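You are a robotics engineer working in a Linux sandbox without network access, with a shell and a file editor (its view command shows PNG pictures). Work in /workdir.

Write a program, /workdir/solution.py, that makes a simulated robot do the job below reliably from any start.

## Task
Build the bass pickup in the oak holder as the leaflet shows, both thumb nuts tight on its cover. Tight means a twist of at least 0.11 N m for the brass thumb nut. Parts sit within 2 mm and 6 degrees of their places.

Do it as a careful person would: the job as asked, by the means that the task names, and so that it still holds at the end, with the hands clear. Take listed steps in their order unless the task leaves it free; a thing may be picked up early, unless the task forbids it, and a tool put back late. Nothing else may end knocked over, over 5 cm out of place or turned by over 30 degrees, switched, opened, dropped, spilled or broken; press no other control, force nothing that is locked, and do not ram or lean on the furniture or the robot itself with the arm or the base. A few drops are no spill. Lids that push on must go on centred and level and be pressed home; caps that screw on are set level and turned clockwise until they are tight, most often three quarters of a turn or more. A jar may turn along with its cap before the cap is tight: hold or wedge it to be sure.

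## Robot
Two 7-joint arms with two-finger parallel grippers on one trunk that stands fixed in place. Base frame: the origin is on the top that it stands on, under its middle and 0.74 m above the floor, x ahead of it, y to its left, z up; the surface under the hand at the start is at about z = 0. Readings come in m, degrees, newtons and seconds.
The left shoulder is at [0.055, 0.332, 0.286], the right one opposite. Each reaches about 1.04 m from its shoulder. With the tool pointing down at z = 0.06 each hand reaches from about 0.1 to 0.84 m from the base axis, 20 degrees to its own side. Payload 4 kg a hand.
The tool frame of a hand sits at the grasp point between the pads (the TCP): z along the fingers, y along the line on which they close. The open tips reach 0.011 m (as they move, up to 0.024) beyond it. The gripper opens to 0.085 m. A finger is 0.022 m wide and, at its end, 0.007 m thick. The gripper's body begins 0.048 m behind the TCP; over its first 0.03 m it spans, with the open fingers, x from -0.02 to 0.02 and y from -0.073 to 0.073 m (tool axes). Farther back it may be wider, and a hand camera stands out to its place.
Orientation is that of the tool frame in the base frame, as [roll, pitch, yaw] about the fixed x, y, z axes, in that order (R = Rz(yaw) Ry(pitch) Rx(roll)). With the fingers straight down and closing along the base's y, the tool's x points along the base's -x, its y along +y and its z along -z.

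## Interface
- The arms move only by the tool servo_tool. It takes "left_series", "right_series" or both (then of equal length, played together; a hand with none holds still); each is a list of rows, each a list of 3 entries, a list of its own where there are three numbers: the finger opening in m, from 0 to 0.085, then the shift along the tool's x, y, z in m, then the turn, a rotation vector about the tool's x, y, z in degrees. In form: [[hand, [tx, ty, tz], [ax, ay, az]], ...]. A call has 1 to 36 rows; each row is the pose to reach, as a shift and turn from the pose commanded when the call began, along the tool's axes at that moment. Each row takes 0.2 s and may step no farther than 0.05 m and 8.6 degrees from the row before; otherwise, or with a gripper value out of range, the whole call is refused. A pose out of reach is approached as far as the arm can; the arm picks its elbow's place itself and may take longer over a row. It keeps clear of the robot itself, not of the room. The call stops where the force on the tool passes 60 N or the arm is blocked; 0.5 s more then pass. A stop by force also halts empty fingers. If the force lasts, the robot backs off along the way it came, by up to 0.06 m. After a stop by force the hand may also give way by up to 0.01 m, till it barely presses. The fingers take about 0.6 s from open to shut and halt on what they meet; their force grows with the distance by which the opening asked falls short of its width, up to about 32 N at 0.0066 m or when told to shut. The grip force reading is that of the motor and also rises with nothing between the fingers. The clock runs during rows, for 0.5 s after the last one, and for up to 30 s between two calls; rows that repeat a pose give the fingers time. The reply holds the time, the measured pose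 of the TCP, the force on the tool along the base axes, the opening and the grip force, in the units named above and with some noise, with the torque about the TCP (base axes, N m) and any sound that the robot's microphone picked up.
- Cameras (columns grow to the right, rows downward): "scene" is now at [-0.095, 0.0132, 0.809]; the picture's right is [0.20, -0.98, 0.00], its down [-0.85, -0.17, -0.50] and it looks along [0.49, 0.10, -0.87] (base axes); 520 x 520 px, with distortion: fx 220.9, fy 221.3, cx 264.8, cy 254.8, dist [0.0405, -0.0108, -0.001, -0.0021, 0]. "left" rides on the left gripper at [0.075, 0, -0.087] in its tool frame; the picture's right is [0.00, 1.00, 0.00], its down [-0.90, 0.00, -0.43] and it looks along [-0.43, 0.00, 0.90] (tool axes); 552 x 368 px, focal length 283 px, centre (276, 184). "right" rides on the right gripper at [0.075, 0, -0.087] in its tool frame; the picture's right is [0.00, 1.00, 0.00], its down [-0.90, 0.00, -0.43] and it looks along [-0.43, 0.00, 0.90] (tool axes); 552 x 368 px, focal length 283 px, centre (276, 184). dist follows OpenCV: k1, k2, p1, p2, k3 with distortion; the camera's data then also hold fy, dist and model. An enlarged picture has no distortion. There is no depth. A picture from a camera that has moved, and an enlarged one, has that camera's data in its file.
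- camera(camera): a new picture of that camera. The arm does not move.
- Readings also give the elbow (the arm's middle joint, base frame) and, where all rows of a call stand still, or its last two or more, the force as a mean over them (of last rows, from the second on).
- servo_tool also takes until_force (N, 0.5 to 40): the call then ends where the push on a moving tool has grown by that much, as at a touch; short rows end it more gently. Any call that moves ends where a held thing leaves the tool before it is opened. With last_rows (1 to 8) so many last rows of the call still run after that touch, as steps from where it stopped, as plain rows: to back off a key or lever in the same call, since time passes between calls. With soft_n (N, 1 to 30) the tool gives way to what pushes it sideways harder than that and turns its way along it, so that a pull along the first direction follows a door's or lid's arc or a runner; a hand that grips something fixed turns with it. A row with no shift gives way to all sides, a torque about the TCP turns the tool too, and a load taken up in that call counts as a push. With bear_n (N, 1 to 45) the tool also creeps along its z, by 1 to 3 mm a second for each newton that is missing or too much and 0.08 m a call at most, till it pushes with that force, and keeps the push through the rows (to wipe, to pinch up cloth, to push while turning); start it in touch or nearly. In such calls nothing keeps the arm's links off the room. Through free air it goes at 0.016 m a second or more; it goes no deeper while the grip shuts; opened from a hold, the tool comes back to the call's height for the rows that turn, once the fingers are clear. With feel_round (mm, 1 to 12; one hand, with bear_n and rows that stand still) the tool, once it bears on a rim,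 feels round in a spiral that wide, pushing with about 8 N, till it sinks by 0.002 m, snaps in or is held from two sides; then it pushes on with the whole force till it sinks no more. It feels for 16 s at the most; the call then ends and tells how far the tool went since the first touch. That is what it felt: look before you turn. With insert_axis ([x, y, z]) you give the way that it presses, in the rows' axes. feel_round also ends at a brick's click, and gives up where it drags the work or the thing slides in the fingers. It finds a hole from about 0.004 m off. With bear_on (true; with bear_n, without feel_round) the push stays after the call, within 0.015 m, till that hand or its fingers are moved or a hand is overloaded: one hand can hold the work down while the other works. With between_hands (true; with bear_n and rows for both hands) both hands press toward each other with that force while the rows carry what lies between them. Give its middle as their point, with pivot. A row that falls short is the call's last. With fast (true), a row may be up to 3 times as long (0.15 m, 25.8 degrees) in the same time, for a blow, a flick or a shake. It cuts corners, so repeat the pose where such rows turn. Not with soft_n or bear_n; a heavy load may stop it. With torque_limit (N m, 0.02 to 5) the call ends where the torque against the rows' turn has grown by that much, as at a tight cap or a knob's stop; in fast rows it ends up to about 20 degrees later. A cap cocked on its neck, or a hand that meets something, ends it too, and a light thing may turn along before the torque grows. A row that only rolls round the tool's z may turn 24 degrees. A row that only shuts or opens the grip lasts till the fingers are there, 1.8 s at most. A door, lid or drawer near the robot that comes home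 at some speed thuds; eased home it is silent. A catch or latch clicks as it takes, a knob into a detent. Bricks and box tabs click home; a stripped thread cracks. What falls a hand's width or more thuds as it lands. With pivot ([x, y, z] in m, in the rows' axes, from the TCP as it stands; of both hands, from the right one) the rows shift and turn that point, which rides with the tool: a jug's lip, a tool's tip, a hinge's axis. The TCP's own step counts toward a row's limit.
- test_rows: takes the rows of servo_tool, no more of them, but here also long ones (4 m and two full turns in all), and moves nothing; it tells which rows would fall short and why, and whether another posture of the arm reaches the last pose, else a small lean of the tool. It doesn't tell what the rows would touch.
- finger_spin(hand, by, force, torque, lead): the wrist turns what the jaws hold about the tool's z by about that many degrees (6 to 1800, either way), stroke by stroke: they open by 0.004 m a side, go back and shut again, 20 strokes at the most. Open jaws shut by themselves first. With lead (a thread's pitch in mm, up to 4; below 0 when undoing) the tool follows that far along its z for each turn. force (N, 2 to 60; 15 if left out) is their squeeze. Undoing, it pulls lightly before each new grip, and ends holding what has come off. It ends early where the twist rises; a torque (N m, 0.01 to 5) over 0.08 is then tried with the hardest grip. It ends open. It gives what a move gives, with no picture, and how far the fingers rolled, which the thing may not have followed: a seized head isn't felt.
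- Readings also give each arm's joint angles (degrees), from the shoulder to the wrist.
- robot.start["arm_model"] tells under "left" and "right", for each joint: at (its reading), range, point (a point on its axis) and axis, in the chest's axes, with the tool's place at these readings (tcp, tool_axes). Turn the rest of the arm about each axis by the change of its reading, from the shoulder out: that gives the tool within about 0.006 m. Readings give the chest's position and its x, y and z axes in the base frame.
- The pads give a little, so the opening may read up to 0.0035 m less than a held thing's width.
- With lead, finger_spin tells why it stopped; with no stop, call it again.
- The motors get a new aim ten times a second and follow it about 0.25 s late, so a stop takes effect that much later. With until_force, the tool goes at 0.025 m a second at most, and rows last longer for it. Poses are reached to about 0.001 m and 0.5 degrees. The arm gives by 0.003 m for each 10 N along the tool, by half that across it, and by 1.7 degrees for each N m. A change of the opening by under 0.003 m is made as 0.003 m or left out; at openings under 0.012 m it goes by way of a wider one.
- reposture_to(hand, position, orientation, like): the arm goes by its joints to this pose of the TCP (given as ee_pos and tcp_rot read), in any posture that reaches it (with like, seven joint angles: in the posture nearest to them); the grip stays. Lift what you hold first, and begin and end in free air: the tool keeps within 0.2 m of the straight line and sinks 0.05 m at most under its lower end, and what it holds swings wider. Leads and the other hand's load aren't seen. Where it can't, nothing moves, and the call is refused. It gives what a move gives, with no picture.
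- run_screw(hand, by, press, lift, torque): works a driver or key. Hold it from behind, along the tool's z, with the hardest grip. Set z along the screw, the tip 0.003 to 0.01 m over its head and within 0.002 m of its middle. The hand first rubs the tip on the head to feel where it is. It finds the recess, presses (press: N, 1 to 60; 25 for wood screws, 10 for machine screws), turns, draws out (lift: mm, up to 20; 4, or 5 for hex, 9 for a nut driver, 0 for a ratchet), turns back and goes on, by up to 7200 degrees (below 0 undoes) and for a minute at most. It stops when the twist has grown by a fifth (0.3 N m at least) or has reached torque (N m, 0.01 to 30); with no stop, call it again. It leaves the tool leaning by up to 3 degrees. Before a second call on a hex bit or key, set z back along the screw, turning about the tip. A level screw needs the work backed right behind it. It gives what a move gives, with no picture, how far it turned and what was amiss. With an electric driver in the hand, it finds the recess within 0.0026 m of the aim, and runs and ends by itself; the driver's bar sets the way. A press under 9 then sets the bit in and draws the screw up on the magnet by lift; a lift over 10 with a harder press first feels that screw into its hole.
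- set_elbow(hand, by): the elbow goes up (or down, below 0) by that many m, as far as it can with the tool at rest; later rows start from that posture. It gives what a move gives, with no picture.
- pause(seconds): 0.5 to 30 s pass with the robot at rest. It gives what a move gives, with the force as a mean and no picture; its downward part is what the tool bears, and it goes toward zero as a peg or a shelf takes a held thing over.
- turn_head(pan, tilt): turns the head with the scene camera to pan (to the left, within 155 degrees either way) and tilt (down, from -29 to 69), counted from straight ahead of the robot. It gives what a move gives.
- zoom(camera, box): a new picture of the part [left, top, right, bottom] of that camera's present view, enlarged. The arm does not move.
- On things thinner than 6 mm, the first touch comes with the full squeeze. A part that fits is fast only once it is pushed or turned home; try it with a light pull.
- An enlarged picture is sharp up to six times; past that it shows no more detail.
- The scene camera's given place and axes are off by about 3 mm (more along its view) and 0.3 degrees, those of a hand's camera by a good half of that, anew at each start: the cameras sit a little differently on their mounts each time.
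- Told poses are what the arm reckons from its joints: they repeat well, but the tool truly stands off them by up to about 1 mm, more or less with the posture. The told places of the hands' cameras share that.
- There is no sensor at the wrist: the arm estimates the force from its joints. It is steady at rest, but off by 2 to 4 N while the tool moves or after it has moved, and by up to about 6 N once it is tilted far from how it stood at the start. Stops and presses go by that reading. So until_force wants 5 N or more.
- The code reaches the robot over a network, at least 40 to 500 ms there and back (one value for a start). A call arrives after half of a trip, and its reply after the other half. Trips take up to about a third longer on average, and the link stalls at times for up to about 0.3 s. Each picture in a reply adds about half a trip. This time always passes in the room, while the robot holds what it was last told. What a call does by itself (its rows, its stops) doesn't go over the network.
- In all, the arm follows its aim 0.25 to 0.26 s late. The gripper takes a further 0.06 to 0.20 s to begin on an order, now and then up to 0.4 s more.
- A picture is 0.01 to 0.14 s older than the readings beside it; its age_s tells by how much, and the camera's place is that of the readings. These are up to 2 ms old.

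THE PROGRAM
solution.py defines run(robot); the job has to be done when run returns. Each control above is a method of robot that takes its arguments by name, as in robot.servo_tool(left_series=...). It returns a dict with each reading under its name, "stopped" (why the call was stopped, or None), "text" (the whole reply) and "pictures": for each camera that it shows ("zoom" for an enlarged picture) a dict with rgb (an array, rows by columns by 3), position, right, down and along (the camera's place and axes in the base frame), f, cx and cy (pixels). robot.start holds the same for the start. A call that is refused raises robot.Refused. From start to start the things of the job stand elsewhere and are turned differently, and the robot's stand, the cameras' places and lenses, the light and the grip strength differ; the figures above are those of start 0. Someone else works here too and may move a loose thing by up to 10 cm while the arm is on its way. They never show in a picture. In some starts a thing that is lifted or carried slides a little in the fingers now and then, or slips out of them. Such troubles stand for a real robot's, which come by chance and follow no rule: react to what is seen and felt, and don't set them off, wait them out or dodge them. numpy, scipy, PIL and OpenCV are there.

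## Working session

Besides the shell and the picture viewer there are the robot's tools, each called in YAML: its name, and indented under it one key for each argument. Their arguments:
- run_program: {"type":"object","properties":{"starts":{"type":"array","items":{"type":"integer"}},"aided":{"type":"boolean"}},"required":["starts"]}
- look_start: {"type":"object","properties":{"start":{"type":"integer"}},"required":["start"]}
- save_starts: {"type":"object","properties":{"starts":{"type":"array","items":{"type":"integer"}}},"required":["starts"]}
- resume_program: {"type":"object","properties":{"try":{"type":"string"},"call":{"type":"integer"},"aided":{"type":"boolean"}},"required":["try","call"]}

Start 0 reads:
time: 0.0
left_ee_pos: [0.2071, 0.3142, 0.3342]
left_tcp_rot: [180.0, 0.0, -179.9]
left_force: [0.0, 0.0, 0.0]
left_ft_torque: [0.0, 0.0, 0.0]
left_finger_gap: 0.0852
left_gripper_force: 0.1
left_joint angles: [-70.4, -34.6, -31.3, 117.6, -17.1, 92.8, -137.1]
left_elbow: [-0.0268, 0.105, 0.63]
right_ee_pos: [0.3754, 0.0186, 0.2896]
right_tcp_rot: [180.0, 0.0, -179.9]
right_force: [0.0, 0.0, 0.0]
right_ft_torque: [0.0, 0.0, 0.0]
right_finger_gap: 0.0852
right_gripper_force: 0.0
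right_joint angles: [46.9, 23.0, -1.2, 80.6, 0.5, 76.4, 132.0]
right_elbow: [0.1761, -0.2139, 0.673]
chest position: [0.0001, 0.0, 0.2858]
chest axes: [[1.0, 0.0004, 0.0], [-0.0004, 1.0, 0.0], [0.0, 0.0, 1.0]]
head pan, tilt: [11.5, 60.3]
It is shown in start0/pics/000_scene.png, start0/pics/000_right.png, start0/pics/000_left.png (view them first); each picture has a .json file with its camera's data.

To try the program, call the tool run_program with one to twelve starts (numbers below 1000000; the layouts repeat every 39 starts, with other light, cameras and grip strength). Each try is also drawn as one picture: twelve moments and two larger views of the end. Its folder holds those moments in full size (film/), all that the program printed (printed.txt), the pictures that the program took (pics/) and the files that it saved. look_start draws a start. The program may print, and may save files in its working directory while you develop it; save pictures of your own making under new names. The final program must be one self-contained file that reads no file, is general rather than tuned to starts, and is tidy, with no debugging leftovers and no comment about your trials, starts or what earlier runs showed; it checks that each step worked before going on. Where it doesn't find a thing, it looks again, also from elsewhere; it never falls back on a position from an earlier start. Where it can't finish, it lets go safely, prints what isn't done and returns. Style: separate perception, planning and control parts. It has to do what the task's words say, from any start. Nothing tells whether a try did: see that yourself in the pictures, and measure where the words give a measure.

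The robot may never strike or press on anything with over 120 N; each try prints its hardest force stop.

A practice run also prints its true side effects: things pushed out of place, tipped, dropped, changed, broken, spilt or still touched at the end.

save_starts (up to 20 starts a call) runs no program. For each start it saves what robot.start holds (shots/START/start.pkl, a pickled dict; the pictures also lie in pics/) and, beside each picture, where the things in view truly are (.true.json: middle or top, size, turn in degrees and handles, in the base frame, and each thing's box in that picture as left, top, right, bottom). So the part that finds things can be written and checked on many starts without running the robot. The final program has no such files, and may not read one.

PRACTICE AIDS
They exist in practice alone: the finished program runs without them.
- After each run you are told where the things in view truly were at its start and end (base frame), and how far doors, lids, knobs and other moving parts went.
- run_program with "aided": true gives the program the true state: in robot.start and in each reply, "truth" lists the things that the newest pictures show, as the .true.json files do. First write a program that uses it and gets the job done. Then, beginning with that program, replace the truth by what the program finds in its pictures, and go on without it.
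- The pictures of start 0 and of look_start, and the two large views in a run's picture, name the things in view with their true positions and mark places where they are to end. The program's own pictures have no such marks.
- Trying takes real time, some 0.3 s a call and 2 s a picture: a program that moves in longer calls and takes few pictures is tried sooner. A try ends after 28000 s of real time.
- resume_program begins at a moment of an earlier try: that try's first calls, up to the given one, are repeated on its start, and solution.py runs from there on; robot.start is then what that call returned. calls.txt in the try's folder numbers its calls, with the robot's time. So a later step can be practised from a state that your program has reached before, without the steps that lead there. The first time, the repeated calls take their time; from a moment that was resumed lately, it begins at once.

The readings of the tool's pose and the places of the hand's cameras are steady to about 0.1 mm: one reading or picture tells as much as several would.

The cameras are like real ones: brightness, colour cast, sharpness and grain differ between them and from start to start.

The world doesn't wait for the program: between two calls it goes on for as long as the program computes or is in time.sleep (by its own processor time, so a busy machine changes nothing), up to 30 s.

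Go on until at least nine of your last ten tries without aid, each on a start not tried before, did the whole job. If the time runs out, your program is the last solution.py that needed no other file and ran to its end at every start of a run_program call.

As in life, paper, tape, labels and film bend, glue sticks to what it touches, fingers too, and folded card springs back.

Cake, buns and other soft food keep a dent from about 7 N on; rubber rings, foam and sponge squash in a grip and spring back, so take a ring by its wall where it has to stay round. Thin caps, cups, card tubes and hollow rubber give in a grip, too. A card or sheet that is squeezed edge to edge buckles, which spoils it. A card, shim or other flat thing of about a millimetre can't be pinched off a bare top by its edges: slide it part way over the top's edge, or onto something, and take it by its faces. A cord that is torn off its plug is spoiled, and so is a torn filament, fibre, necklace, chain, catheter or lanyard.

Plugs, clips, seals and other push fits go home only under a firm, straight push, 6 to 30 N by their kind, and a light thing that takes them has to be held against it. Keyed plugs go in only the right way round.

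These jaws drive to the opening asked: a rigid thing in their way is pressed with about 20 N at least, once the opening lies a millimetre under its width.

```bash
cd /workdir; ls -laR . | head -50; cat start0/pics/*.json; nproc; free -g; python3 -c "import cv2, scipy, numpy; print(cv2.__version__, scipy.__version__, numpy.__version__)"; pip list 2>/dev/null
```

```text
.:
total 16
drwxr-xr-x  4 agent agent 4096 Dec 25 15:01 .
drwxr-xr-x 22 root  root  4096 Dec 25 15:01 ..
drwxr-xr-x  2 agent agent 4096 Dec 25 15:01 pics
drwxr-xr-x  3 agent agent 4096 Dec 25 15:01 start0

./pics:
total 8
drwxr-xr-x 2 agent agent 4096 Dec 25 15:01 .
drwxr-xr-x 4 agent agent 4096 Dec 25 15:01 ..

./start0:
total 12
drwxr-xr-x 3 agent agent 4096 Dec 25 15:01 .
drwxr-xr-x 4 agent agent 4096 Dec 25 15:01 ..
drwxr-xr-x 2 agent agent 4096 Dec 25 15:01 pics

./start0/pics:
total 936
drwxr-xr-x 2 agent agent   4096 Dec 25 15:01 .
drwxr-xr-x 3 agent agent   4096 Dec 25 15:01 ..
-rw-r--r-- 1 agent agent    197 Jan  1  1970 000_left.json
-rw-r--r-- 1 agent agent 322597 Jan  1  1970 000_left.png
-rw-r--r-- 1 agent agent    197 Jan  1  1970 000_right.json
-rw-r--r-- 1 agent agent 276851 Jan  1  1970 000_right.png
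-rw-r--r-- 1 agent agent    275 Jan  1  1970 000_scene.json
-rw-r--r-- 1 agent agent 334270 Jan  1  1970 000_scene.png
{"position": [0.1315, 0.3135, 0.4216], "right": [-0.0002, 1.0, -0.0012], "down": [0.9027, 0.0008, 0.4302], "along": [0.4302, -0.0009, -0.9027], "f": 283.2, "cx": 276.0, "cy": 184.0, "age_s": 0.055}{"position": [0.3006, 0.0182, 0.3765], "right": [-0.0005, 1.0, -0.0007], "down": [0.9025, 0.0007, 0.4306], "along": [0.4307, -0.0004, -0.9025], "f": 283.2, "cx": 276.0, "cy": 184.0, "age_s": 0.031}{"position": [-0.095, 0.0132, 0.809], "right": [0.2001, -0.9798, 0.0], "down": [-0.851, -0.1738, -0.4956], "along": [0.4856, 0.0992, -0.8685], "f": 220.9, "cx": 264.8, "cy": 254.8, "fy": 221.3, "dist": [0.0405, -0.0108, -0.001, -0.0021, 0], "model": "radial", "age_s": 0.045}2
               total        used        free      shared  buff/cache   available
Mem:               3           0           3           0           0           3
Swap:              0           0           0
4.12.0 1.16.1 2.3.5
```

View /workdir/start0/pics/000_scene.png

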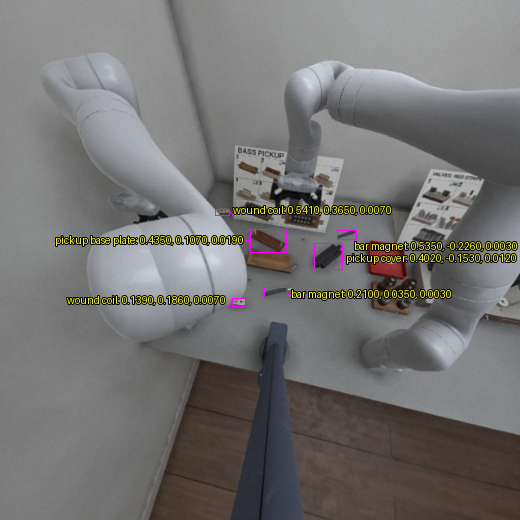

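View /workdir/start0/pics/000_right.png

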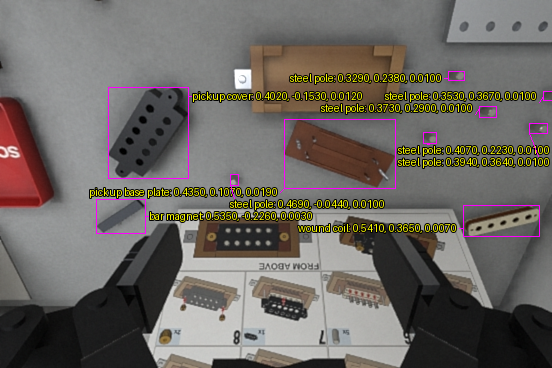

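View /workdir/start0/pics/000_left.png

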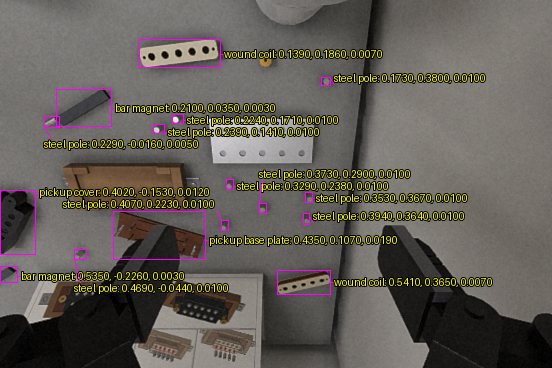

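save_starts:
  starts: [0,1,2,3,4,5,6,7,8,9,10,11,12,13,14,15,16,17,18,19]

```text
shots/0: start.pkl, pics/000_scene.true.json, pics/000_right.true.json, pics/000_left.true.json
shots/1: start.pkl, pics/000_scene.true.json, pics/000_right.true.json, pics/000_left.true.json
shots/2: start.pkl, pics/000_scene.true.json, pics/000_right.true.json, pics/000_left.true.json
shots/3: start.pkl, pics/000_scene.true.json, pics/000_right.true.json, pics/000_left.true.json
shots/4: start.pkl, pics/000_scene.true.json, pics/000_right.true.json, pics/000_left.true.json
shots/5: start.pkl, pics/000_scene.true.json, pics/000_right.true.json, pics/000_left.true.json
shots/6: start.pkl, pics/000_scene.true.json, pics/000_right.true.json, pics/000_left.true.json
shots/7: start.pkl, pics/000_scene.true.json, pics/000_right.true.json, pics/000_left.true.json
shots/8: start.pkl, pics/000_scene.true.json, pics/000_right.true.json, pics/000_left.true.json
shots/9: start.pkl, pics/000_scene.true.json, pics/000_right.true.json, pics/000_left.true.json
shots/10: start.pkl, pics/000_scene.true.json, pics/000_right.true.json, pics/000_left.true.json
shots/11: start.pkl, pics/000_scene.true.json, pics/000_right.true.json, pics/000_left.true.json
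shots/12: start.pkl, pics/000_scene.true.json, pics/000_right.true.json, pics/000_left.true.json
shots/13: start.pkl, pics/000_scene.true.json, pics/000_right.true.json, pics/000_left.true.json
shots/14: start.pkl, pics/000_scene.true.json, pics/000_right.true.json, pics/000_left.true.json
shots/15: start.pkl, pics/000_scene.true.json, pics/000_right.true.json, pics/000_left.true.json
shots/16: start.pkl, pics/000_scene.true.json, pics/000_right.true.json, pics/000_left.true.json
shots/17: start.pkl, pics/000_scene.true.json, pics/000_right.true.json, pics/000_left.true.json
shots/18: start.pkl, pics/000_scene.true.json, pics/000_right.true.json, pics/000_left.true.json
shots/19: start.pkl, pics/000_scene.true.json, pics/000_right.true.json, pics/000_left.true.json
```

save_starts:
  starts: [20,21,22,23,24,25,26,27,28,29,30,31,32,33,34,35,36,37,38]

```text
shots/20: start.pkl, pics/000_scene.true.json, pics/000_right.true.json, pics/000_left.true.json
shots/21: start.pkl, pics/000_scene.true.json, pics/000_right.true.json, pics/000_left.true.json
shots/22: start.pkl, pics/000_scene.true.json, pics/000_right.true.json, pics/000_left.true.json
shots/23: start.pkl, pics/000_scene.true.json, pics/000_right.true.json, pics/000_left.true.json
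shots/24: start.pkl, pics/000_scene.true.json, pics/000_right.true.json, pics/000_left.true.json
shots/25: start.pkl, pics/000_scene.true.json, pics/000_right.true.json, pics/000_left.true.json
shots/26: start.pkl, pics/000_scene.true.json, pics/000_right.true.json, pics/000_left.true.json
shots/27: start.pkl, pics/000_scene.true.json, pics/000_right.true.json, pics/000_left.true.json
shots/28: start.pkl, pics/000_scene.true.json, pics/000_right.true.json, pics/000_left.true.json
shots/29: start.pkl, pics/000_scene.true.json, pics/000_right.true.json, pics/000_left.true.json
shots/30: start.pkl, pics/000_scene.true.json, pics/000_right.true.json, pics/000_left.true.json
shots/31: start.pkl, pics/000_scene.true.json, pics/000_right.true.json, pics/000_left.true.json
shots/32: start.pkl, pics/000_scene.true.json, pics/000_right.true.json, pics/000_left.true.json
shots/33: start.pkl, pics/000_scene.true.json, pics/000_right.true.json, pics/000_left.true.json
shots/34: start.pkl, pics/000_scene.true.json, pics/000_right.true.json, pics/000_left.true.json
shots/35: start.pkl, pics/000_scene.true.json, pics/000_right.true.json, pics/000_left.true.json
shots/36: start.pkl, pics/000_scene.true.json, pics/000_right.true.json, pics/000_left.true.json
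shots/37: start.pkl, pics/000_scene.true.json, pics/000_right.true.json, pics/000_left.true.json
shots/38: start.pkl, pics/000_scene.true.json, pics/000_right.true.json, pics/000_left.true.json
```

```bash
cd /workdir; ls shots/0 shots/0/pics; for f in shots/0/pics/*.true.json; do echo $f; cat $f; echo; done; python3 -c "
import pickle
d=pickle.load(open('shots/0/start.pkl','rb'))
for k,v in d.items():
    if k=='pictures':
        for c,p in v.items(): print(c,{a:(b.shape if a=='rgb' else b) for a,b in p.items()})
    else: print(k,repr(v))
"
```

```text
shots/0:
pics
start.pkl

shots/0/pics:
000_left.json
000_left.png
000_left.true.json
000_right.json
000_right.png
000_right.true.json
000_scene.json
000_scene.png
000_scene.true.json
shots/0/pics/000_left.true.json
{"time_s": 0.0, "things": [{"name": "pickup base plate", "centre": [0.435, 0.107, 0.019], "size": [0.148, 0.052, 0.038], "yaw": -110.0, "tilt": 0, "foot_top_z": [0.0, 0.038], "box": [113, 211, 205, 259]}, {"name": "bar magnet", "centre": [0.21, 0.035, 0.003], "size": [0.087, 0.015, 0.007], "yaw": -63.0, "tilt": 0, "foot_top_z": [0.0, 0.007], "box": [56, 89, 111, 126]}, {"name": "wound coil", "centre": [0.139, 0.186, 0.007], "size": [0.102, 0.023, 0.014], "yaw": -84.0, "tilt": 0, "foot_top_z": [0.0, 0.014], "box": [139, 39, 220, 67]}, {"name": "bar magnet", "centre": [0.535, -0.226, 0.003], "size": [0.087, 0.015, 0.007], "yaw": 123.0, "tilt": 0, "foot_top_z": [0.0, 0.007], "box": [0, 266, 17, 282]}, {"name": "wound coil", "centre": [0.541, 0.365, 0.007], "size": [0.102, 0.023, 0.014], "yaw": -73.0, "tilt": 0, "foot_top_z": [0.0, 0.014], "box": [277, 270, 330, 294]}, {"name": "steel pole", "centre": [0.353, 0.367, 0.01], "size": [0.01, 0.01, 0.019], "yaw": 124.0, "tilt": 0, "foot_top_z": [0.0, 0.019], "box":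 [305, 192, 312, 202]}, {"name": "steel pole", "centre": [0.229, -0.016, 0.005], "size": [0.01, 0.01, 0.019], "yaw": -155.0, "tilt": 90, "foot_top_z": [-0.002, 0.011], "box": [44, 116, 59, 127]}, {"name": "steel pole", "centre": [0.407, 0.223, 0.01], "size": [0.01, 0.01, 0.019], "yaw": 45.0, "tilt": 0, "foot_top_z": [0.0, 0.019], "box": [221, 220, 228, 230]}, {"name": "steel pole", "centre": [0.224, 0.171, 0.01], "size": [0.01, 0.01, 0.019], "yaw": 97.0, "tilt": 0, "foot_top_z": [0.0, 0.019], "box": [172, 114, 183, 123]}, {"name": "steel pole", "centre": [0.469, -0.044, 0.01], "size": [0.01, 0.01, 0.019], "yaw": -91.0, "tilt": 0, "foot_top_z": [0.0, 0.019], "box": [74, 249, 86, 259]}, {"name": "steel pole", "centre": [0.394, 0.364, 0.01], "size": [0.01, 0.01, 0.019], "yaw": -124.0, "tilt": 0, "foot_top_z": [0.0, 0.019], "box": [303, 213, 309, 224]}, {"name": "steel pole", "centre": [0.329, 0.238, 0.01], "size": [0.01, 0.01, 0.019], "yaw": 164.0, "tilt": 0, "foot_top_z": [0.0, 0.019], "box": [226, 179, 233, 189]}, {"name": "steel pole", "centre": [0.239, 0.141, 0.01], "size": [0.01, 0.01, 0.019], "yaw": 56.0, "tilt": 0, "foot_top_z": [0.0, 0.019], "box": [153, 124, 164, 133]}, {"name": "steel pole", "centre": [0.173, 0.38, 0.01], "size": [0.01, 0.01, 0.019], "yaw": -134.0, "tilt": 0, "foot_top_z": [0.0, 0.019], "box": [321, 77, 330, 85]}, {"name": "steel pole", "centre": [0.373, 0.29, 0.01], "size": [0.01, 0.01, 0.019], "yaw": 69.0, "tilt": 0, "foot_top_z": [0.0, 0.019], "box": [259, 203, 266, 213]}, {"name": "pickup cover", "centre": [0.402, -0.153, 0.012], "size": [0.144, 0.052, 0.024], "yaw": -40.0, "tilt": 0, "foot_top_z": [0.0, 0.024], "box": [0, 190, 35, 254]}]}
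shots/0/pics/000_right.true.json
{"time_s": 0.0, "things": [{"name": "pickup base plate", "centre": [0.435, 0.107, 0.019], "size": [0.148, 0.052, 0.038], "yaw": -110.0, "tilt": 0, "foot_top_z": [0.0, 0.038], "box": [284, 119, 395, 188]}, {"name": "bar magnet", "centre": [0.21, 0.035, 0.003], "size": [0.087, 0.015, 0.007], "yaw": -63.0, "tilt": 0, "foot_top_z": [0.0, 0.007]}, {"name": "wound coil", "centre": [0.139, 0.186, 0.007], "size": [0.102, 0.023, 0.014], "yaw": -84.0, "tilt": 0, "foot_top_z": [0.0, 0.014]}, {"name": "bar magnet", "centre": [0.535, -0.226, 0.003], "size": [0.087, 0.015, 0.007], "yaw": 123.0, "tilt": 0, "foot_top_z": [0.0, 0.007], "box": [96, 199, 145, 233]}, {"name": "wound coil", "centre": [0.541, 0.365, 0.007], "size": [0.102, 0.023, 0.014], "yaw": -73.0, "tilt": 0, "foot_top_z": [0.0, 0.014], "box": [463, 205, 539, 236]}, {"name": "steel pole", "centre": [0.353, 0.367, 0.01], "size": [0.01, 0.01, 0.019], "yaw": 124.0, "tilt": 0, "foot_top_z": [0.0, 0.019], "box": [543, 91, 552, 100]}, {"name": "steel pole", "centre": [0.229, -0.016, 0.005], "size": [0.01, 0.01, 0.019], "yaw": -155.0, "tilt": 90, "foot_top_z": [-0.002, 0.011]}, {"name": "steel pole", "centre": [0.407, 0.223, 0.01], "size": [0.01, 0.01, 0.019], "yaw": 45.0, "tilt": 0, "foot_top_z": [0.0, 0.019], "box": [423, 132, 436, 143]}, {"name": "steel pole", "centre": [0.224, 0.171, 0.01], "size": [0.01, 0.01, 0.019], "yaw": 97.0, "tilt": 0, "foot_top_z": [0.0, 0.019]}, {"name": "steel pole", "centre": [0.469, -0.044, 0.01], "size": [0.01, 0.01, 0.019], "yaw": -91.0, "tilt": 0, "foot_top_z": [0.0, 0.019], "box": [230, 174, 238, 185]}, {"name": "steel pole", "centre": [0.394, 0.364, 0.01], "size": [0.01, 0.01, 0.019], "yaw": -124.0, "tilt": 0, "foot_top_z": [0.0, 0.019], "box": [529, 123, 547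, 133]}, {"name": "steel pole", "centre": [0.329, 0.238, 0.01], "size": [0.01, 0.01, 0.019], "yaw": 164.0, "tilt": 0, "foot_top_z": [0.0, 0.019], "box": [448, 71, 464, 80]}, {"name": "steel pole", "centre": [0.239, 0.141, 0.01], "size": [0.01, 0.01, 0.019], "yaw": 56.0, "tilt": 0, "foot_top_z": [0.0, 0.019]}, {"name": "steel pole", "centre": [0.173, 0.38, 0.01], "size": [0.01, 0.01, 0.019], "yaw": -134.0, "tilt": 0, "foot_top_z": [0.0, 0.019]}, {"name": "steel pole", "centre": [0.373, 0.29, 0.01], "size": [0.01, 0.01, 0.019], "yaw": 69.0, "tilt": 0, "foot_top_z": [0.0, 0.019], "box": [479, 106, 496, 117]}, {"name": "pickup cover", "centre": [0.402, -0.153, 0.012], "size": [0.144, 0.052, 0.024], "yaw": -40.0, "tilt": 0, "foot_top_z": [0.0, 0.024], "box": [108, 87, 188, 178]}]}
shots/0/pics/000_scene.true.json
{"time_s": 0.0, "things": [{"name": "pickup base plate", "centre": [0.435, 0.107, 0.019], "size": [0.148, 0.052, 0.038], "yaw": -110.0, "tilt": 0, "foot_top_z": [0.0, 0.038], "box": [250, 229, 286, 252]}, {"name": "bar magnet", "centre": [0.21, 0.035, 0.003], "size": [0.087, 0.015, 0.007], "yaw": -63.0, "tilt": 0, "foot_top_z": [0.0, 0.007], "box": [264, 287, 287, 297]}, {"name": "wound coil", "centre": [0.139, 0.186, 0.007], "size": [0.102, 0.023, 0.014], "yaw": -84.0, "tilt": 0, "foot_top_z": [0.0, 0.014], "box": [232, 298, 245, 306]}, {"name": "bar magnet", "centre": [0.535, -0.226, 0.003], "size": [0.087, 0.015, 0.007], "yaw": 123.0, "tilt": 0, "foot_top_z": [0.0, 0.007], "box": [337, 230, 356, 239]}, {"name": "wound coil", "centre": [0.541, 0.365, 0.007], "size": [0.102, 0.023, 0.014], "yaw": -73.0, "tilt": 0, "foot_top_z": [0.0, 0.014], "box": [215, 209, 229, 215]}, {"name": "steel pole", "centre": [0.353, 0.367, 0.01], "size": [0.01, 0.01, 0.019], "yaw": 124.0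, "tilt": 0, "foot_top_z": [0.0, 0.019]}, {"name": "steel pole", "centre": [0.229, -0.016, 0.005], "size": [0.01, 0.01, 0.019], "yaw": -155.0, "tilt": 90, "foot_top_z": [-0.002, 0.011]}, {"name": "steel pole", "centre": [0.407, 0.223, 0.01], "size": [0.01, 0.01, 0.019], "yaw": 45.0, "tilt": 0, "foot_top_z": [0.0, 0.019]}, {"name": "steel pole", "centre": [0.224, 0.171, 0.01], "size": [0.01, 0.01, 0.019], "yaw": 97.0, "tilt": 0, "foot_top_z": [0.0, 0.019]}, {"name": "steel pole", "centre": [0.469, -0.044, 0.01], "size": [0.01, 0.01, 0.019], "yaw": -91.0, "tilt": 0, "foot_top_z": [0.0, 0.019]}, {"name": "steel pole", "centre": [0.394, 0.364, 0.01], "size": [0.01, 0.01, 0.019], "yaw": -124.0, "tilt": 0, "foot_top_z": [0.0, 0.019]}, {"name": "steel pole", "centre": [0.329, 0.238, 0.01], "size": [0.01, 0.01, 0.019], "yaw": 164.0, "tilt": 0, "foot_top_z": [0.0, 0.019]}, {"name": "steel pole", "centre": [0.239, 0.141, 0.01], "size": [0.01, 0.01, 0.019], "yaw": 56.0, "tilt": 0, "foot_top_z": [0.0, 0.019]}, {"name": "steel pole", "centre": [0.173, 0.38, 0.01], "size": [0.01, 0.01, 0.019], "yaw": -134.0, "tilt": 0, "foot_top_z": [0.0, 0.019]}, {"name": "steel pole", "centre": [0.373, 0.29, 0.01], "size": [0.01, 0.01, 0.019], "yaw": 69.0, "tilt": 0, "foot_top_z": [0.0, 0.019]}, {"name": "pickup cover", "centre": [0.402, -0.153, 0.012], "size": [0.144, 0.052, 0.024], "yaw": -40.0, "tilt": 0, "foot_top_z": [0.0, 0.024], "box": [314, 243, 342, 269]}]}
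stopped None
text 'time: 0.0\nleft_ee_pos: [0.2071, 0.3142, 0.3342]\nleft_tcp_rot: [180.0, 0.0, -179.9]\nleft_force: [0.0, 0.0, 0.0]\nleft_ft_torque: [0.0, 0.0, 0.0]\nleft_finger_gap: 0.0852\nleft_gripper_force: 0.1\nleft_joint angles: [-70.4, -34.6, -31.3, 117.6, -17.1, 92.8, -137.1]\nleft_elbow: [-0.0268, 0.105, 0.63]\nright_ee_pos: [0.3754, 0.0186, 0.2896]\nright_tcp_rot: [180.0, 0.0, -179.9]\nright_force: [0.0, 0.0, 0.0]\nright_ft_torque: [0.0, 0.0, 0.0]\nright_finger_gap: 0.0852\nright_gripper_force: 0.0\nright_joint angles: [46.9, 23.0, -1.2, 80.6, 0.5, 76.4, 132.0]\nright_elbow: [0.1761, -0.2139, 0.673]\nchest position: [0.0001, 0.0, 0.2858]\nchest axes: [[1.0, 0.0004, 0.0], [-0.0004, 1.0, 0.0], [0.0, 0.0, 1.0]]\nhead pan, tilt: [11.5, 60.3]'
time 0.0
left_ee_pos [0.2071, 0.3142, 0.3342]
left_tcp_rot [180.0, 0.0, -179.9]
left_force [0.0, 0.0, 0.0]
left_ft_torque [0.0, 0.0, 0.0]
left_finger_gap 0.0852
left_gripper_force 0.1
left_joint angles [-70.4, -34.6, -31.3, 117.6, -17.1, 92.8, -137.1]
left_elbow [-0.0268, 0.105, 0.63]
right_ee_pos [0.3754, 0.0186, 0.2896]
right_tcp_rot [180.0, 0.0, -179.9]
right_force [0.0, 0.0, 0.0]
right_ft_torque [0.0, 0.0, 0.0]
right_finger_gap 0.0852
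right_gripper_force 0.0
right_joint angles [46.9, 23.0, -1.2, 80.6, 0.5, 76.4, 132.0]
right_elbow [0.1761, -0.2139, 0.673]
chest position [0.0001, 0.0, 0.2858]
chest axes [[1.0, 0.0004, 0.0], [-0.0004, 1.0, 0.0], [0.0, 0.0, 1.0]]
head pan, tilt [11.5, 60.3]
scene {'position': array([-0.095 ,  0.0132,  0.809 ]), 'right': array([ 0.2001, -0.9798,  0.    ]), 'down': array([-0.851 , -0.1738, -0.4956]), 'along': array([ 0.4856,  0.0992, -0.8685]), 'f': 220.9, 'cx': 264.8, 'cy': 254.8, 'fy': 221.3, 'dist': array([ 0.0405, -0.0108, -0.001 , -0.0021,  0.    ]), 'model': 'radial', 'age_s': 0.045, 'rgb': (520, 520, 3)}
right {'position': array([0.3006, 0.0182, 0.3765]), 'right': array([-5.e-04,  1.e+00, -7.e-04]), 'down': array([9.025e-01, 7.000e-04, 4.306e-01]), 'along': array([ 4.307e-01, -4.000e-04, -9.025e-01]), 'f': 283.2, 'cx': 276.0, 'cy': 184.0, 'age_s': 0.031, 'rgb': (368, 552, 3)}
left {'position': array([0.1315, 0.3135, 0.4216]), 'right': array([-2.0e-04,  1.0e+00, -1.2e-03]), 'down': array([9.027e-01, 8.000e-04, 4.302e-01]), 'along': array([ 4.302e-01, -9.000e-04, -9.027e-01]), 'f': 283.2, 'cx': 276.0, 'cy': 184.0, 'age_s': 0.055, 'rgb': (368, 552, 3)}
arm_model {'left': {'at': [-70.42, -34.57, -31.29, 117.61, -17.12, 92.77, -137.08], 'range': [[-175.0, 175.0], [-126.0, 126.0], [-175.0, 175.0], [2.0, 145.0], [-175.0, 175.0], [-117.0, 117.0], [-175.0, 175.0]], 'point': [[0.06, 0.33, -0.1283], [0.0549, 0.3318, 0.0], [0.0089, 0.2215, 0.1733], [-0.0269, 0.1046, 0.3446], [0.1297, 0.2422, 0.3528], [0.2072, 0.3142, 0.3578], [0.2072, 0.3141, 0.1904]], 'axis': [[0.0, 0.0, -1.0], [-0.9422, 0.3351, 0.0], [-0.1901, -0.5346, 0.8234], [-0.6619, 0.6893, 0.2947], [0.7306, 0.6811, 0.048], [-0.6819, 0.7315, 0.0006], [-0.0007, 0.0002, -1.0]], 'slides': [False, False, False, False, False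, False, False], 'tcp': [0.2071, 0.3141, 0.0483], 'tool_axes': [[-1.0, -0.0012, 0.0007], [-0.0012, 1.0, 0.0002], [-0.0007, 0.0002, -1.0]]}, 'right': {'at': [46.89, 23.04, -1.17, 80.58, 0.45, 76.37, 132.0], 'range': [[-175.0, 175.0], [-126.0, 126.0], [-175.0, 175.0], [2.0, 145.0], [-175.0, 175.0], [-117.0, 117.0], [-175.0, 175.0]], 'point': [[0.06, -0.33, -0.1283], [0.0639, -0.3337, 0.0], [0.1248, -0.2779, 0.1936], [0.1764, -0.2136, 0.3873], [0.307, -0.0586, 0.3383], [0.3756, 0.0181, 0.3134], [0.3755, 0.0183, 0.1459]], 'axis': [[0.0, 0.0, 1.0], [-0.73, 0.6835, 0.0], [-0.2674, -0.2856, -0.9203], [-0.7427, 0.6696, 0.008], [-0.6494, -0.7231, 0.2353], [-0.744, 0.6682, 0.0003], [0.0, -0.0004, 1.0]], 'slides': [False, False, False, False, False, False, False], 'tcp': [0.3755, 0.0184, 0.0039], 'tool_axes': [[-1.0, -0.0013, 0.0], [-0.0013, 1.0, 0.0004], [0.0, 0.0004, -1.0]]}}
```

```bash
cd /workdir; cat > /tmp/mont.py <<'E'
import pickle,sys,numpy as np,cv2
ims=[]
for s in range(39):
    d=pickle.load(open(f'shots/{s}/start.pkl','rb'))
    im=d['pictures']['scene']['rgb'][100:400,90:470].copy()
    cv2.putText(im,str(s),(5,20),0,0.7,(255,255,0),2)
    ims.append(im)
ims.append(ims[0]*0)
for k in range(2):
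    g=np.vstack([np.hstack(ims[k*20+r*5:k*20+r*5+5]) for r in range(4)])
    cv2.imwrite(f'/tmp/m{k}.png',g[...,::-1])
E
python3 /tmp/mont.py
cat > solution.py <<'E'
import numpy as np
from PIL import Image
def run(robot):
    r=robot.zoom(camera='scene',box=[225,135,350,260])
    print(r['text'])
    r=robot.zoom(camera='scene',box=[400,140,520,260])
    r=robot.zoom(camera='right',box=[150,190,470,368])
    print(r['text'])
    print({k:v for k,v in r['pictures']['zoom'].items() if k!='rgb'}, r['pictures']['zoom']['rgb'].shape)
    rows=[[0.085,[0.01*i,-0.012*i,-0.003*i],[0,0,0]] for i in range(1,16)]
    r=robot.servo_tool(right_series=rows)
    print(r['text'], r['pictures'].keys())
    r=robot.zoom(camera='scene',box=[225,135,350,260])
    r=robot.zoom(camera='scene',box=[230,140,290,200])
    r=robot.zoom(camera='scene',box=[285,140,345,200])
    r=robot.zoom(camera='scene',box=[230,185,290,245])
    r=robot.zoom(camera='scene',box=[285,185,345,245])
E
```

```text
(no output)
```

run_program:
  starts: [0]
  aided: true

```text
start 0: the program ran to its end; ended at 7 s after 9 calls; force stops 0; side effects: none; picture: runs/003_start0/film.png
truly, at the start (base frame, m): pickup base plate middle [0.435, 0.107, 0.019], turned -110.0 degrees; bar magnet middle [0.21, 0.035, 0.003], turned -63.0 degrees; wound coil middle [0.139, 0.186, 0.007], turned -84.0 degrees; bar magnet middle [0.535, -0.226, 0.003], turned 123.0 degrees; wound coil middle [0.541, 0.365, 0.007], turned -73.0 degrees; steel pole middle [0.353, 0.367, 0.01], turned 124.0 degrees; steel pole middle [0.229, -0.016, 0.005], turned -155.0 degrees; steel pole middle [0.407, 0.223, 0.01], turned 45.0 degrees; steel pole middle [0.224, 0.171, 0.01], turned 97.0 degrees; steel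 pole middle [0.469, -0.044, 0.01], turned -91.0 degrees; steel pole middle [0.394, 0.364, 0.01], turned -124.0 degrees; steel pole middle [0.329, 0.238, 0.01], turned 164.0 degrees; steel pole middle [0.239, 0.141, 0.01], turned 56.0 degrees; steel pole middle [0.173, 0.38, 0.01], turned -134.0 degrees; steel pole middle [0.373, 0.29, 0.01], turned 69.0 degrees; pickup cover middle [0.402, -0.153, 0.012], turned -40.0 degrees
truly, at the end (base frame, m): pickup base plate middle [0.435, 0.107, 0.019], turned -110.0 degrees; bar magnet middle [0.21, 0.035, 0.003], turned -63.0 degrees; wound coil middle [0.139, 0.186, 0.007], turned -84.0 degrees; bar magnet middle [0.535, -0.226, 0.003], turned 123.0 degrees; wound coil middle [0.541, 0.365, 0.007], turned -73.0 degrees; steel pole middle [0.353, 0.367, 0.01], turned 124.0 degrees; steel pole middle [0.229, -0.016, 0.005], turned -155.0 degrees; steel pole middle [0.407, 0.223, 0.01], turned 45.0 degrees; steel pole middle [0.224, 0.171, 0.01], turned 97.0 degrees; steel pole middle [0.469, -0.044, 0.01], turned -91.0 degrees; steel pole middle [0.394, 0.364, 0.01], turned -124.0 degrees; steel pole middle [0.329, 0.238, 0.01], turned 164.0 degrees; steel pole middle [0.239, 0.141, 0.01], turned 56.0 degrees; steel pole middle [0.173, 0.38, 0.01], turned -134.0 degrees; steel pole middle [0.373, 0.29, 0.01], turned 69.0 degrees; pickup cover middle [0.402, -0.153, 0.012], turned -40.0 degrees
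4.17 times; it has an f, cx and cy of its own
1.73 times; it has an f, cx and cy of its own
{'position': array([0.3006, 0.018 , 0.3765]), 'right': array([-2.e-04,  1.e+00, -7.e-04]), 'down': array([9.025e-01, 5.000e-04, 4.305e-01]), 'along': array([ 4.306e-01, -6.000e-04, -9.025e-01]), 'f': 488.6, 'cx': 217.3, 'cy': 50.6, 'age_s': 0.04} (368, 552, 3)
time: 4.7
left_ee_pos: [0.2071, 0.3142, 0.3342]
left_tcp_rot: [180.0, 0.0, -179.9]
left_force: [0.0, 0.0, -0.1]
left_ft_torque: [0.0, 0.0, 0.0]
left_finger_gap: 0.0852
left_gripper_force: 0.0
left_joint angles: [-70.4, -34.5, -31.3, 117.6, -17.1, 92.8, -137.1]
left_elbow: [-0.027, 0.1051, 0.631]
right_ee_pos: [0.2253, -0.1627, 0.3347]
right_tcp_rot: [179.9, 0.1, -180.0]
right_force: [-0.9, 0.3, 0.3]
right_ft_torque: [-0.06, -0.15, -0.09]
right_finger_gap: 0.0852
right_gripper_force: 0.0
right_joint angles: [42.4, -10.2, -2.0, 110.4, -0.4, 79.6, 135.7]
right_elbow: [0.008, -0.384, 0.7]
right joints allow a turn about the tool's z of: [360.0, -40.0]
chest position: [0.0001, 0.0, 0.2858]
chest axes: [[1.0, 0.0, 0.0], [0.0, 1.0, 0.0], [0.0, 0.0, 1.0]]
head pan, tilt: [11.5, 60.3] dict_keys([])
```

View /tmp/m0.png

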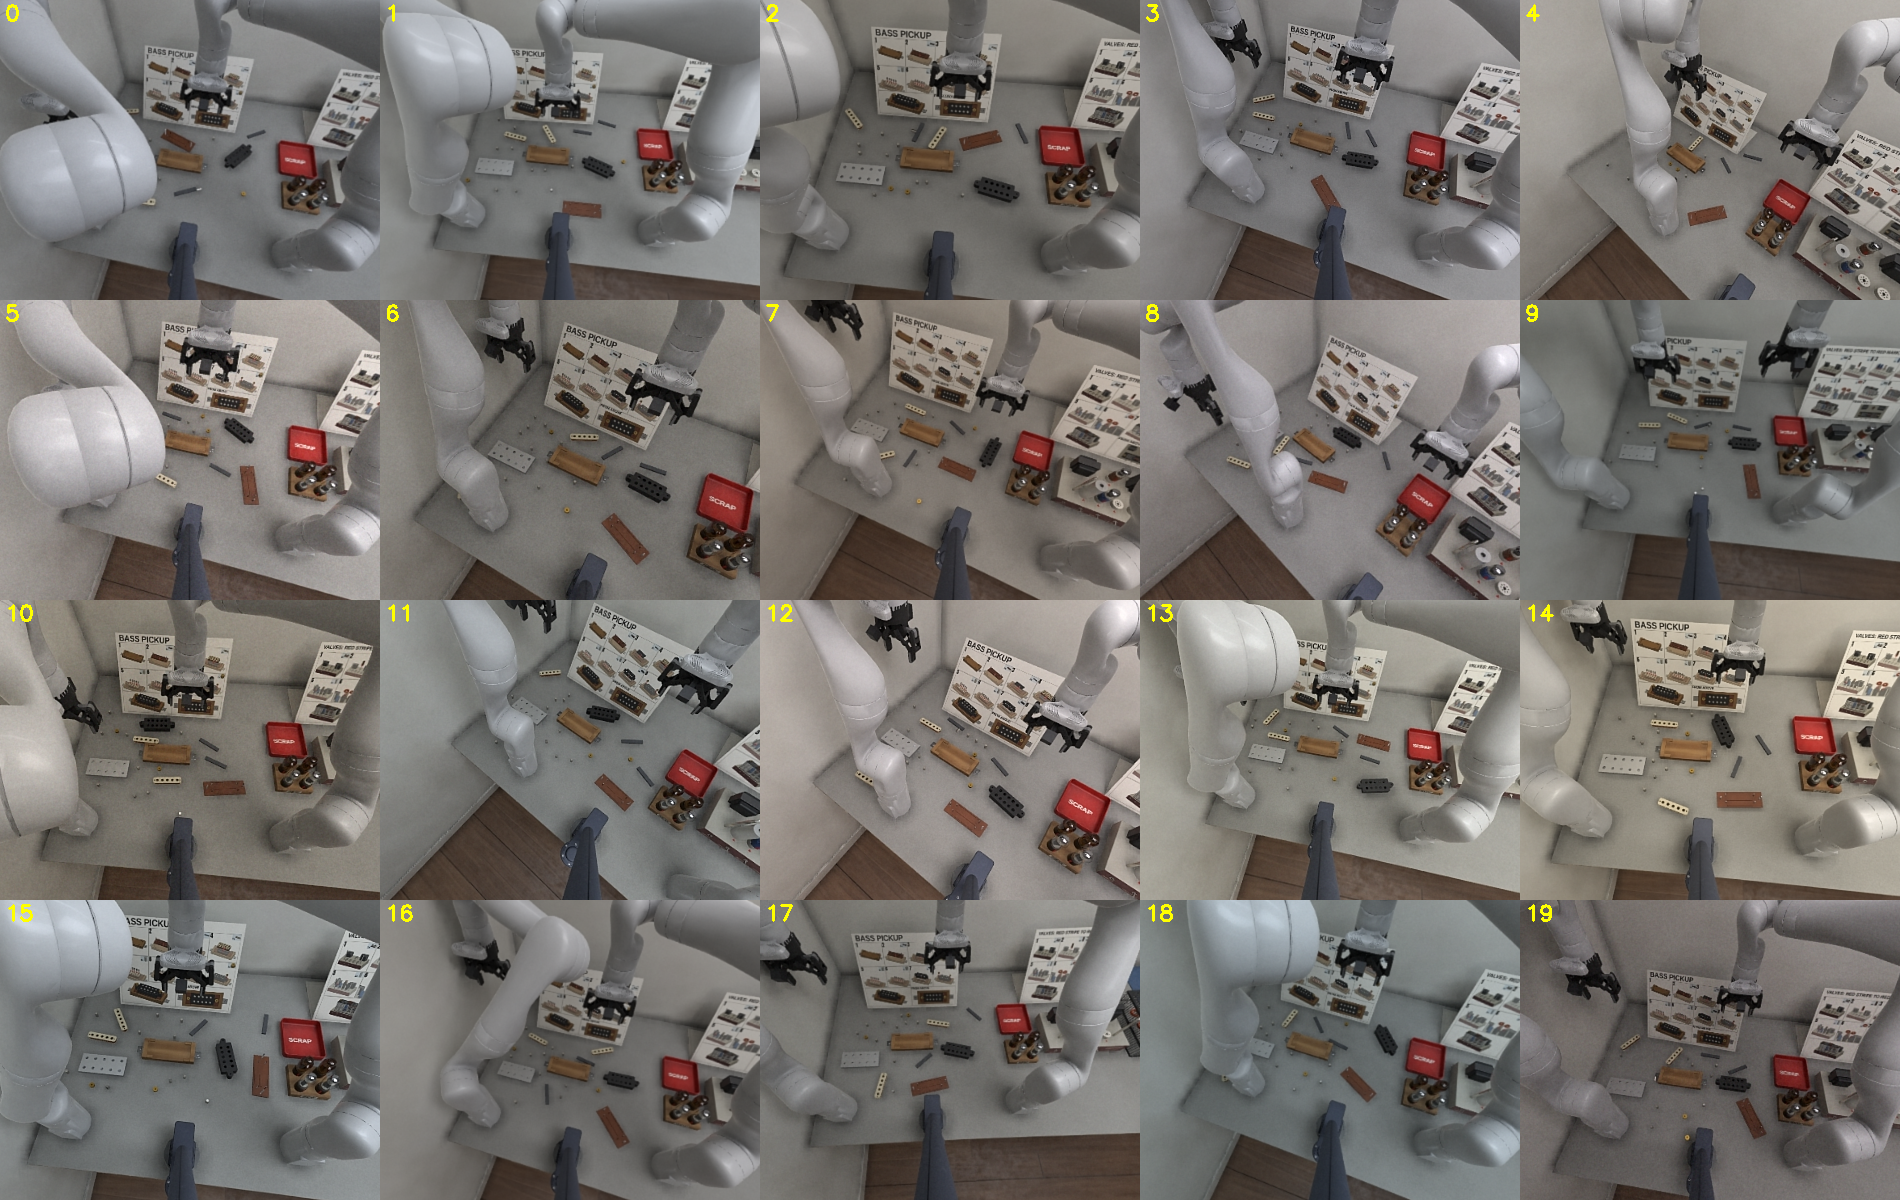

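View /tmp/m1.png

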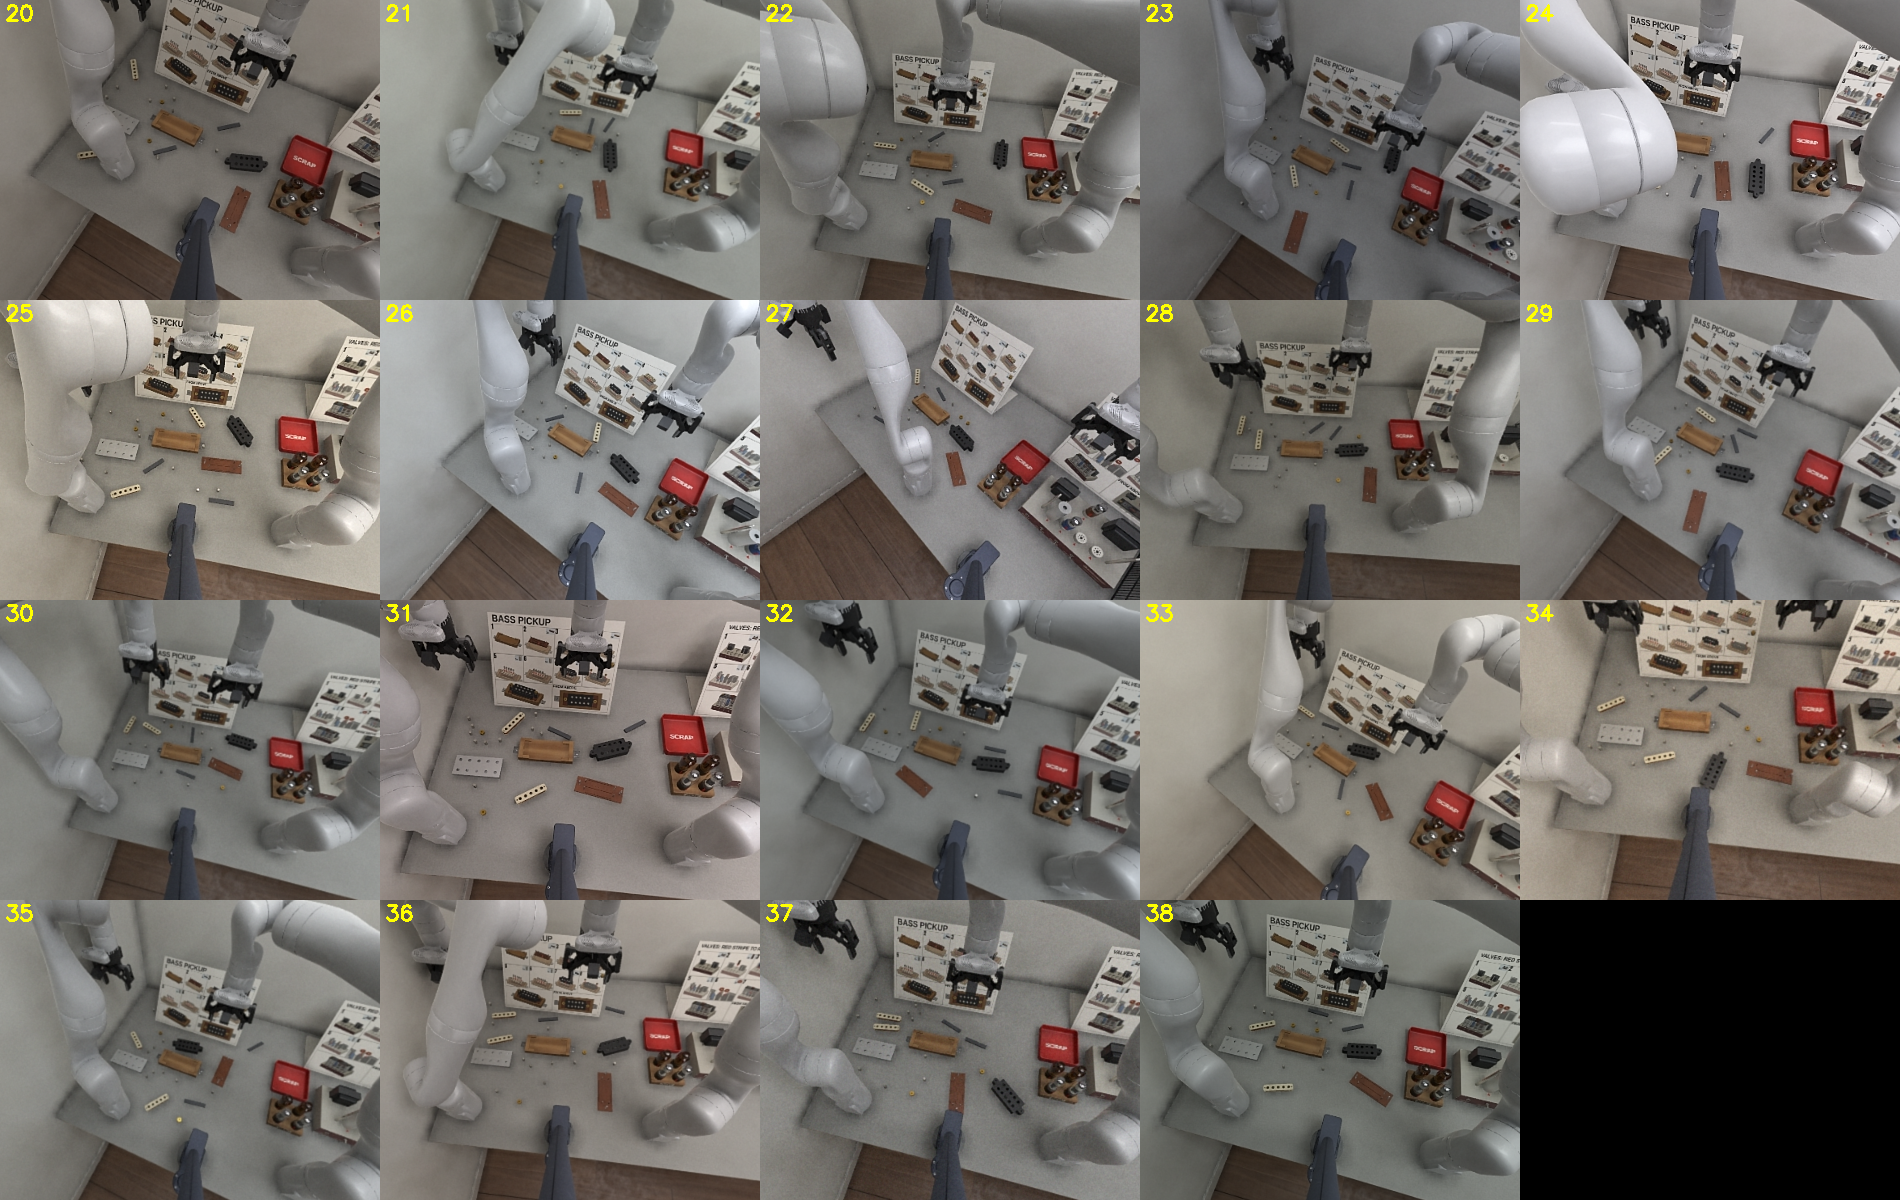

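```bash
cd /workdir; ls -R runs/003_start0 | head -60; cat runs/003_start0/calls.txt; ls pics
```

```text
runs/003_start0:
calls.txt
film
film.png
pics
printed.txt
solution.py

runs/003_start0/film:
00_0s.png
01_0s.png
02_0s.png
03_5s.png
04_5s.png
05_5s.png
06_5s.png
07_5s.png
08_5s.png
09_7s.png
10_7s.png
11_7s.png

runs/003_start0/pics:
000_left.json
000_left.png
000_right.json
000_right.png
000_scene.json
000_scene.png
001_zoom.json
001_zoom.png
002_zoom.json
002_zoom.png
003_zoom.json
003_zoom.png
005_zoom.json
005_zoom.png
006_zoom.json
006_zoom.png
008_zoom.json
008_zoom.png
009_zoom.json
009_zoom.png
010_zoom.json
010_zoom.png
1 0.2 s zoom
2 0.5 s zoom
3 0.8 s zoom
4 4.7 s servo_tool
5 4.9 s zoom
6 5.4 s zoom
7 5.8 s zoom
8 6.1 s zoom
9 6.5 s zoom
```

```bash
cd /workdir/runs/003_start0/pics; python3 -c "
import cv2,numpy as np
a=[cv2.imread(f'{n}_zoom.png') for n in ['006','008','009','010']]
cv2.imwrite('/tmp/a.png',np.vstack([np.hstack(a[:2]),np.hstack(a[2:])]))
"
```

```text
(no output)
```

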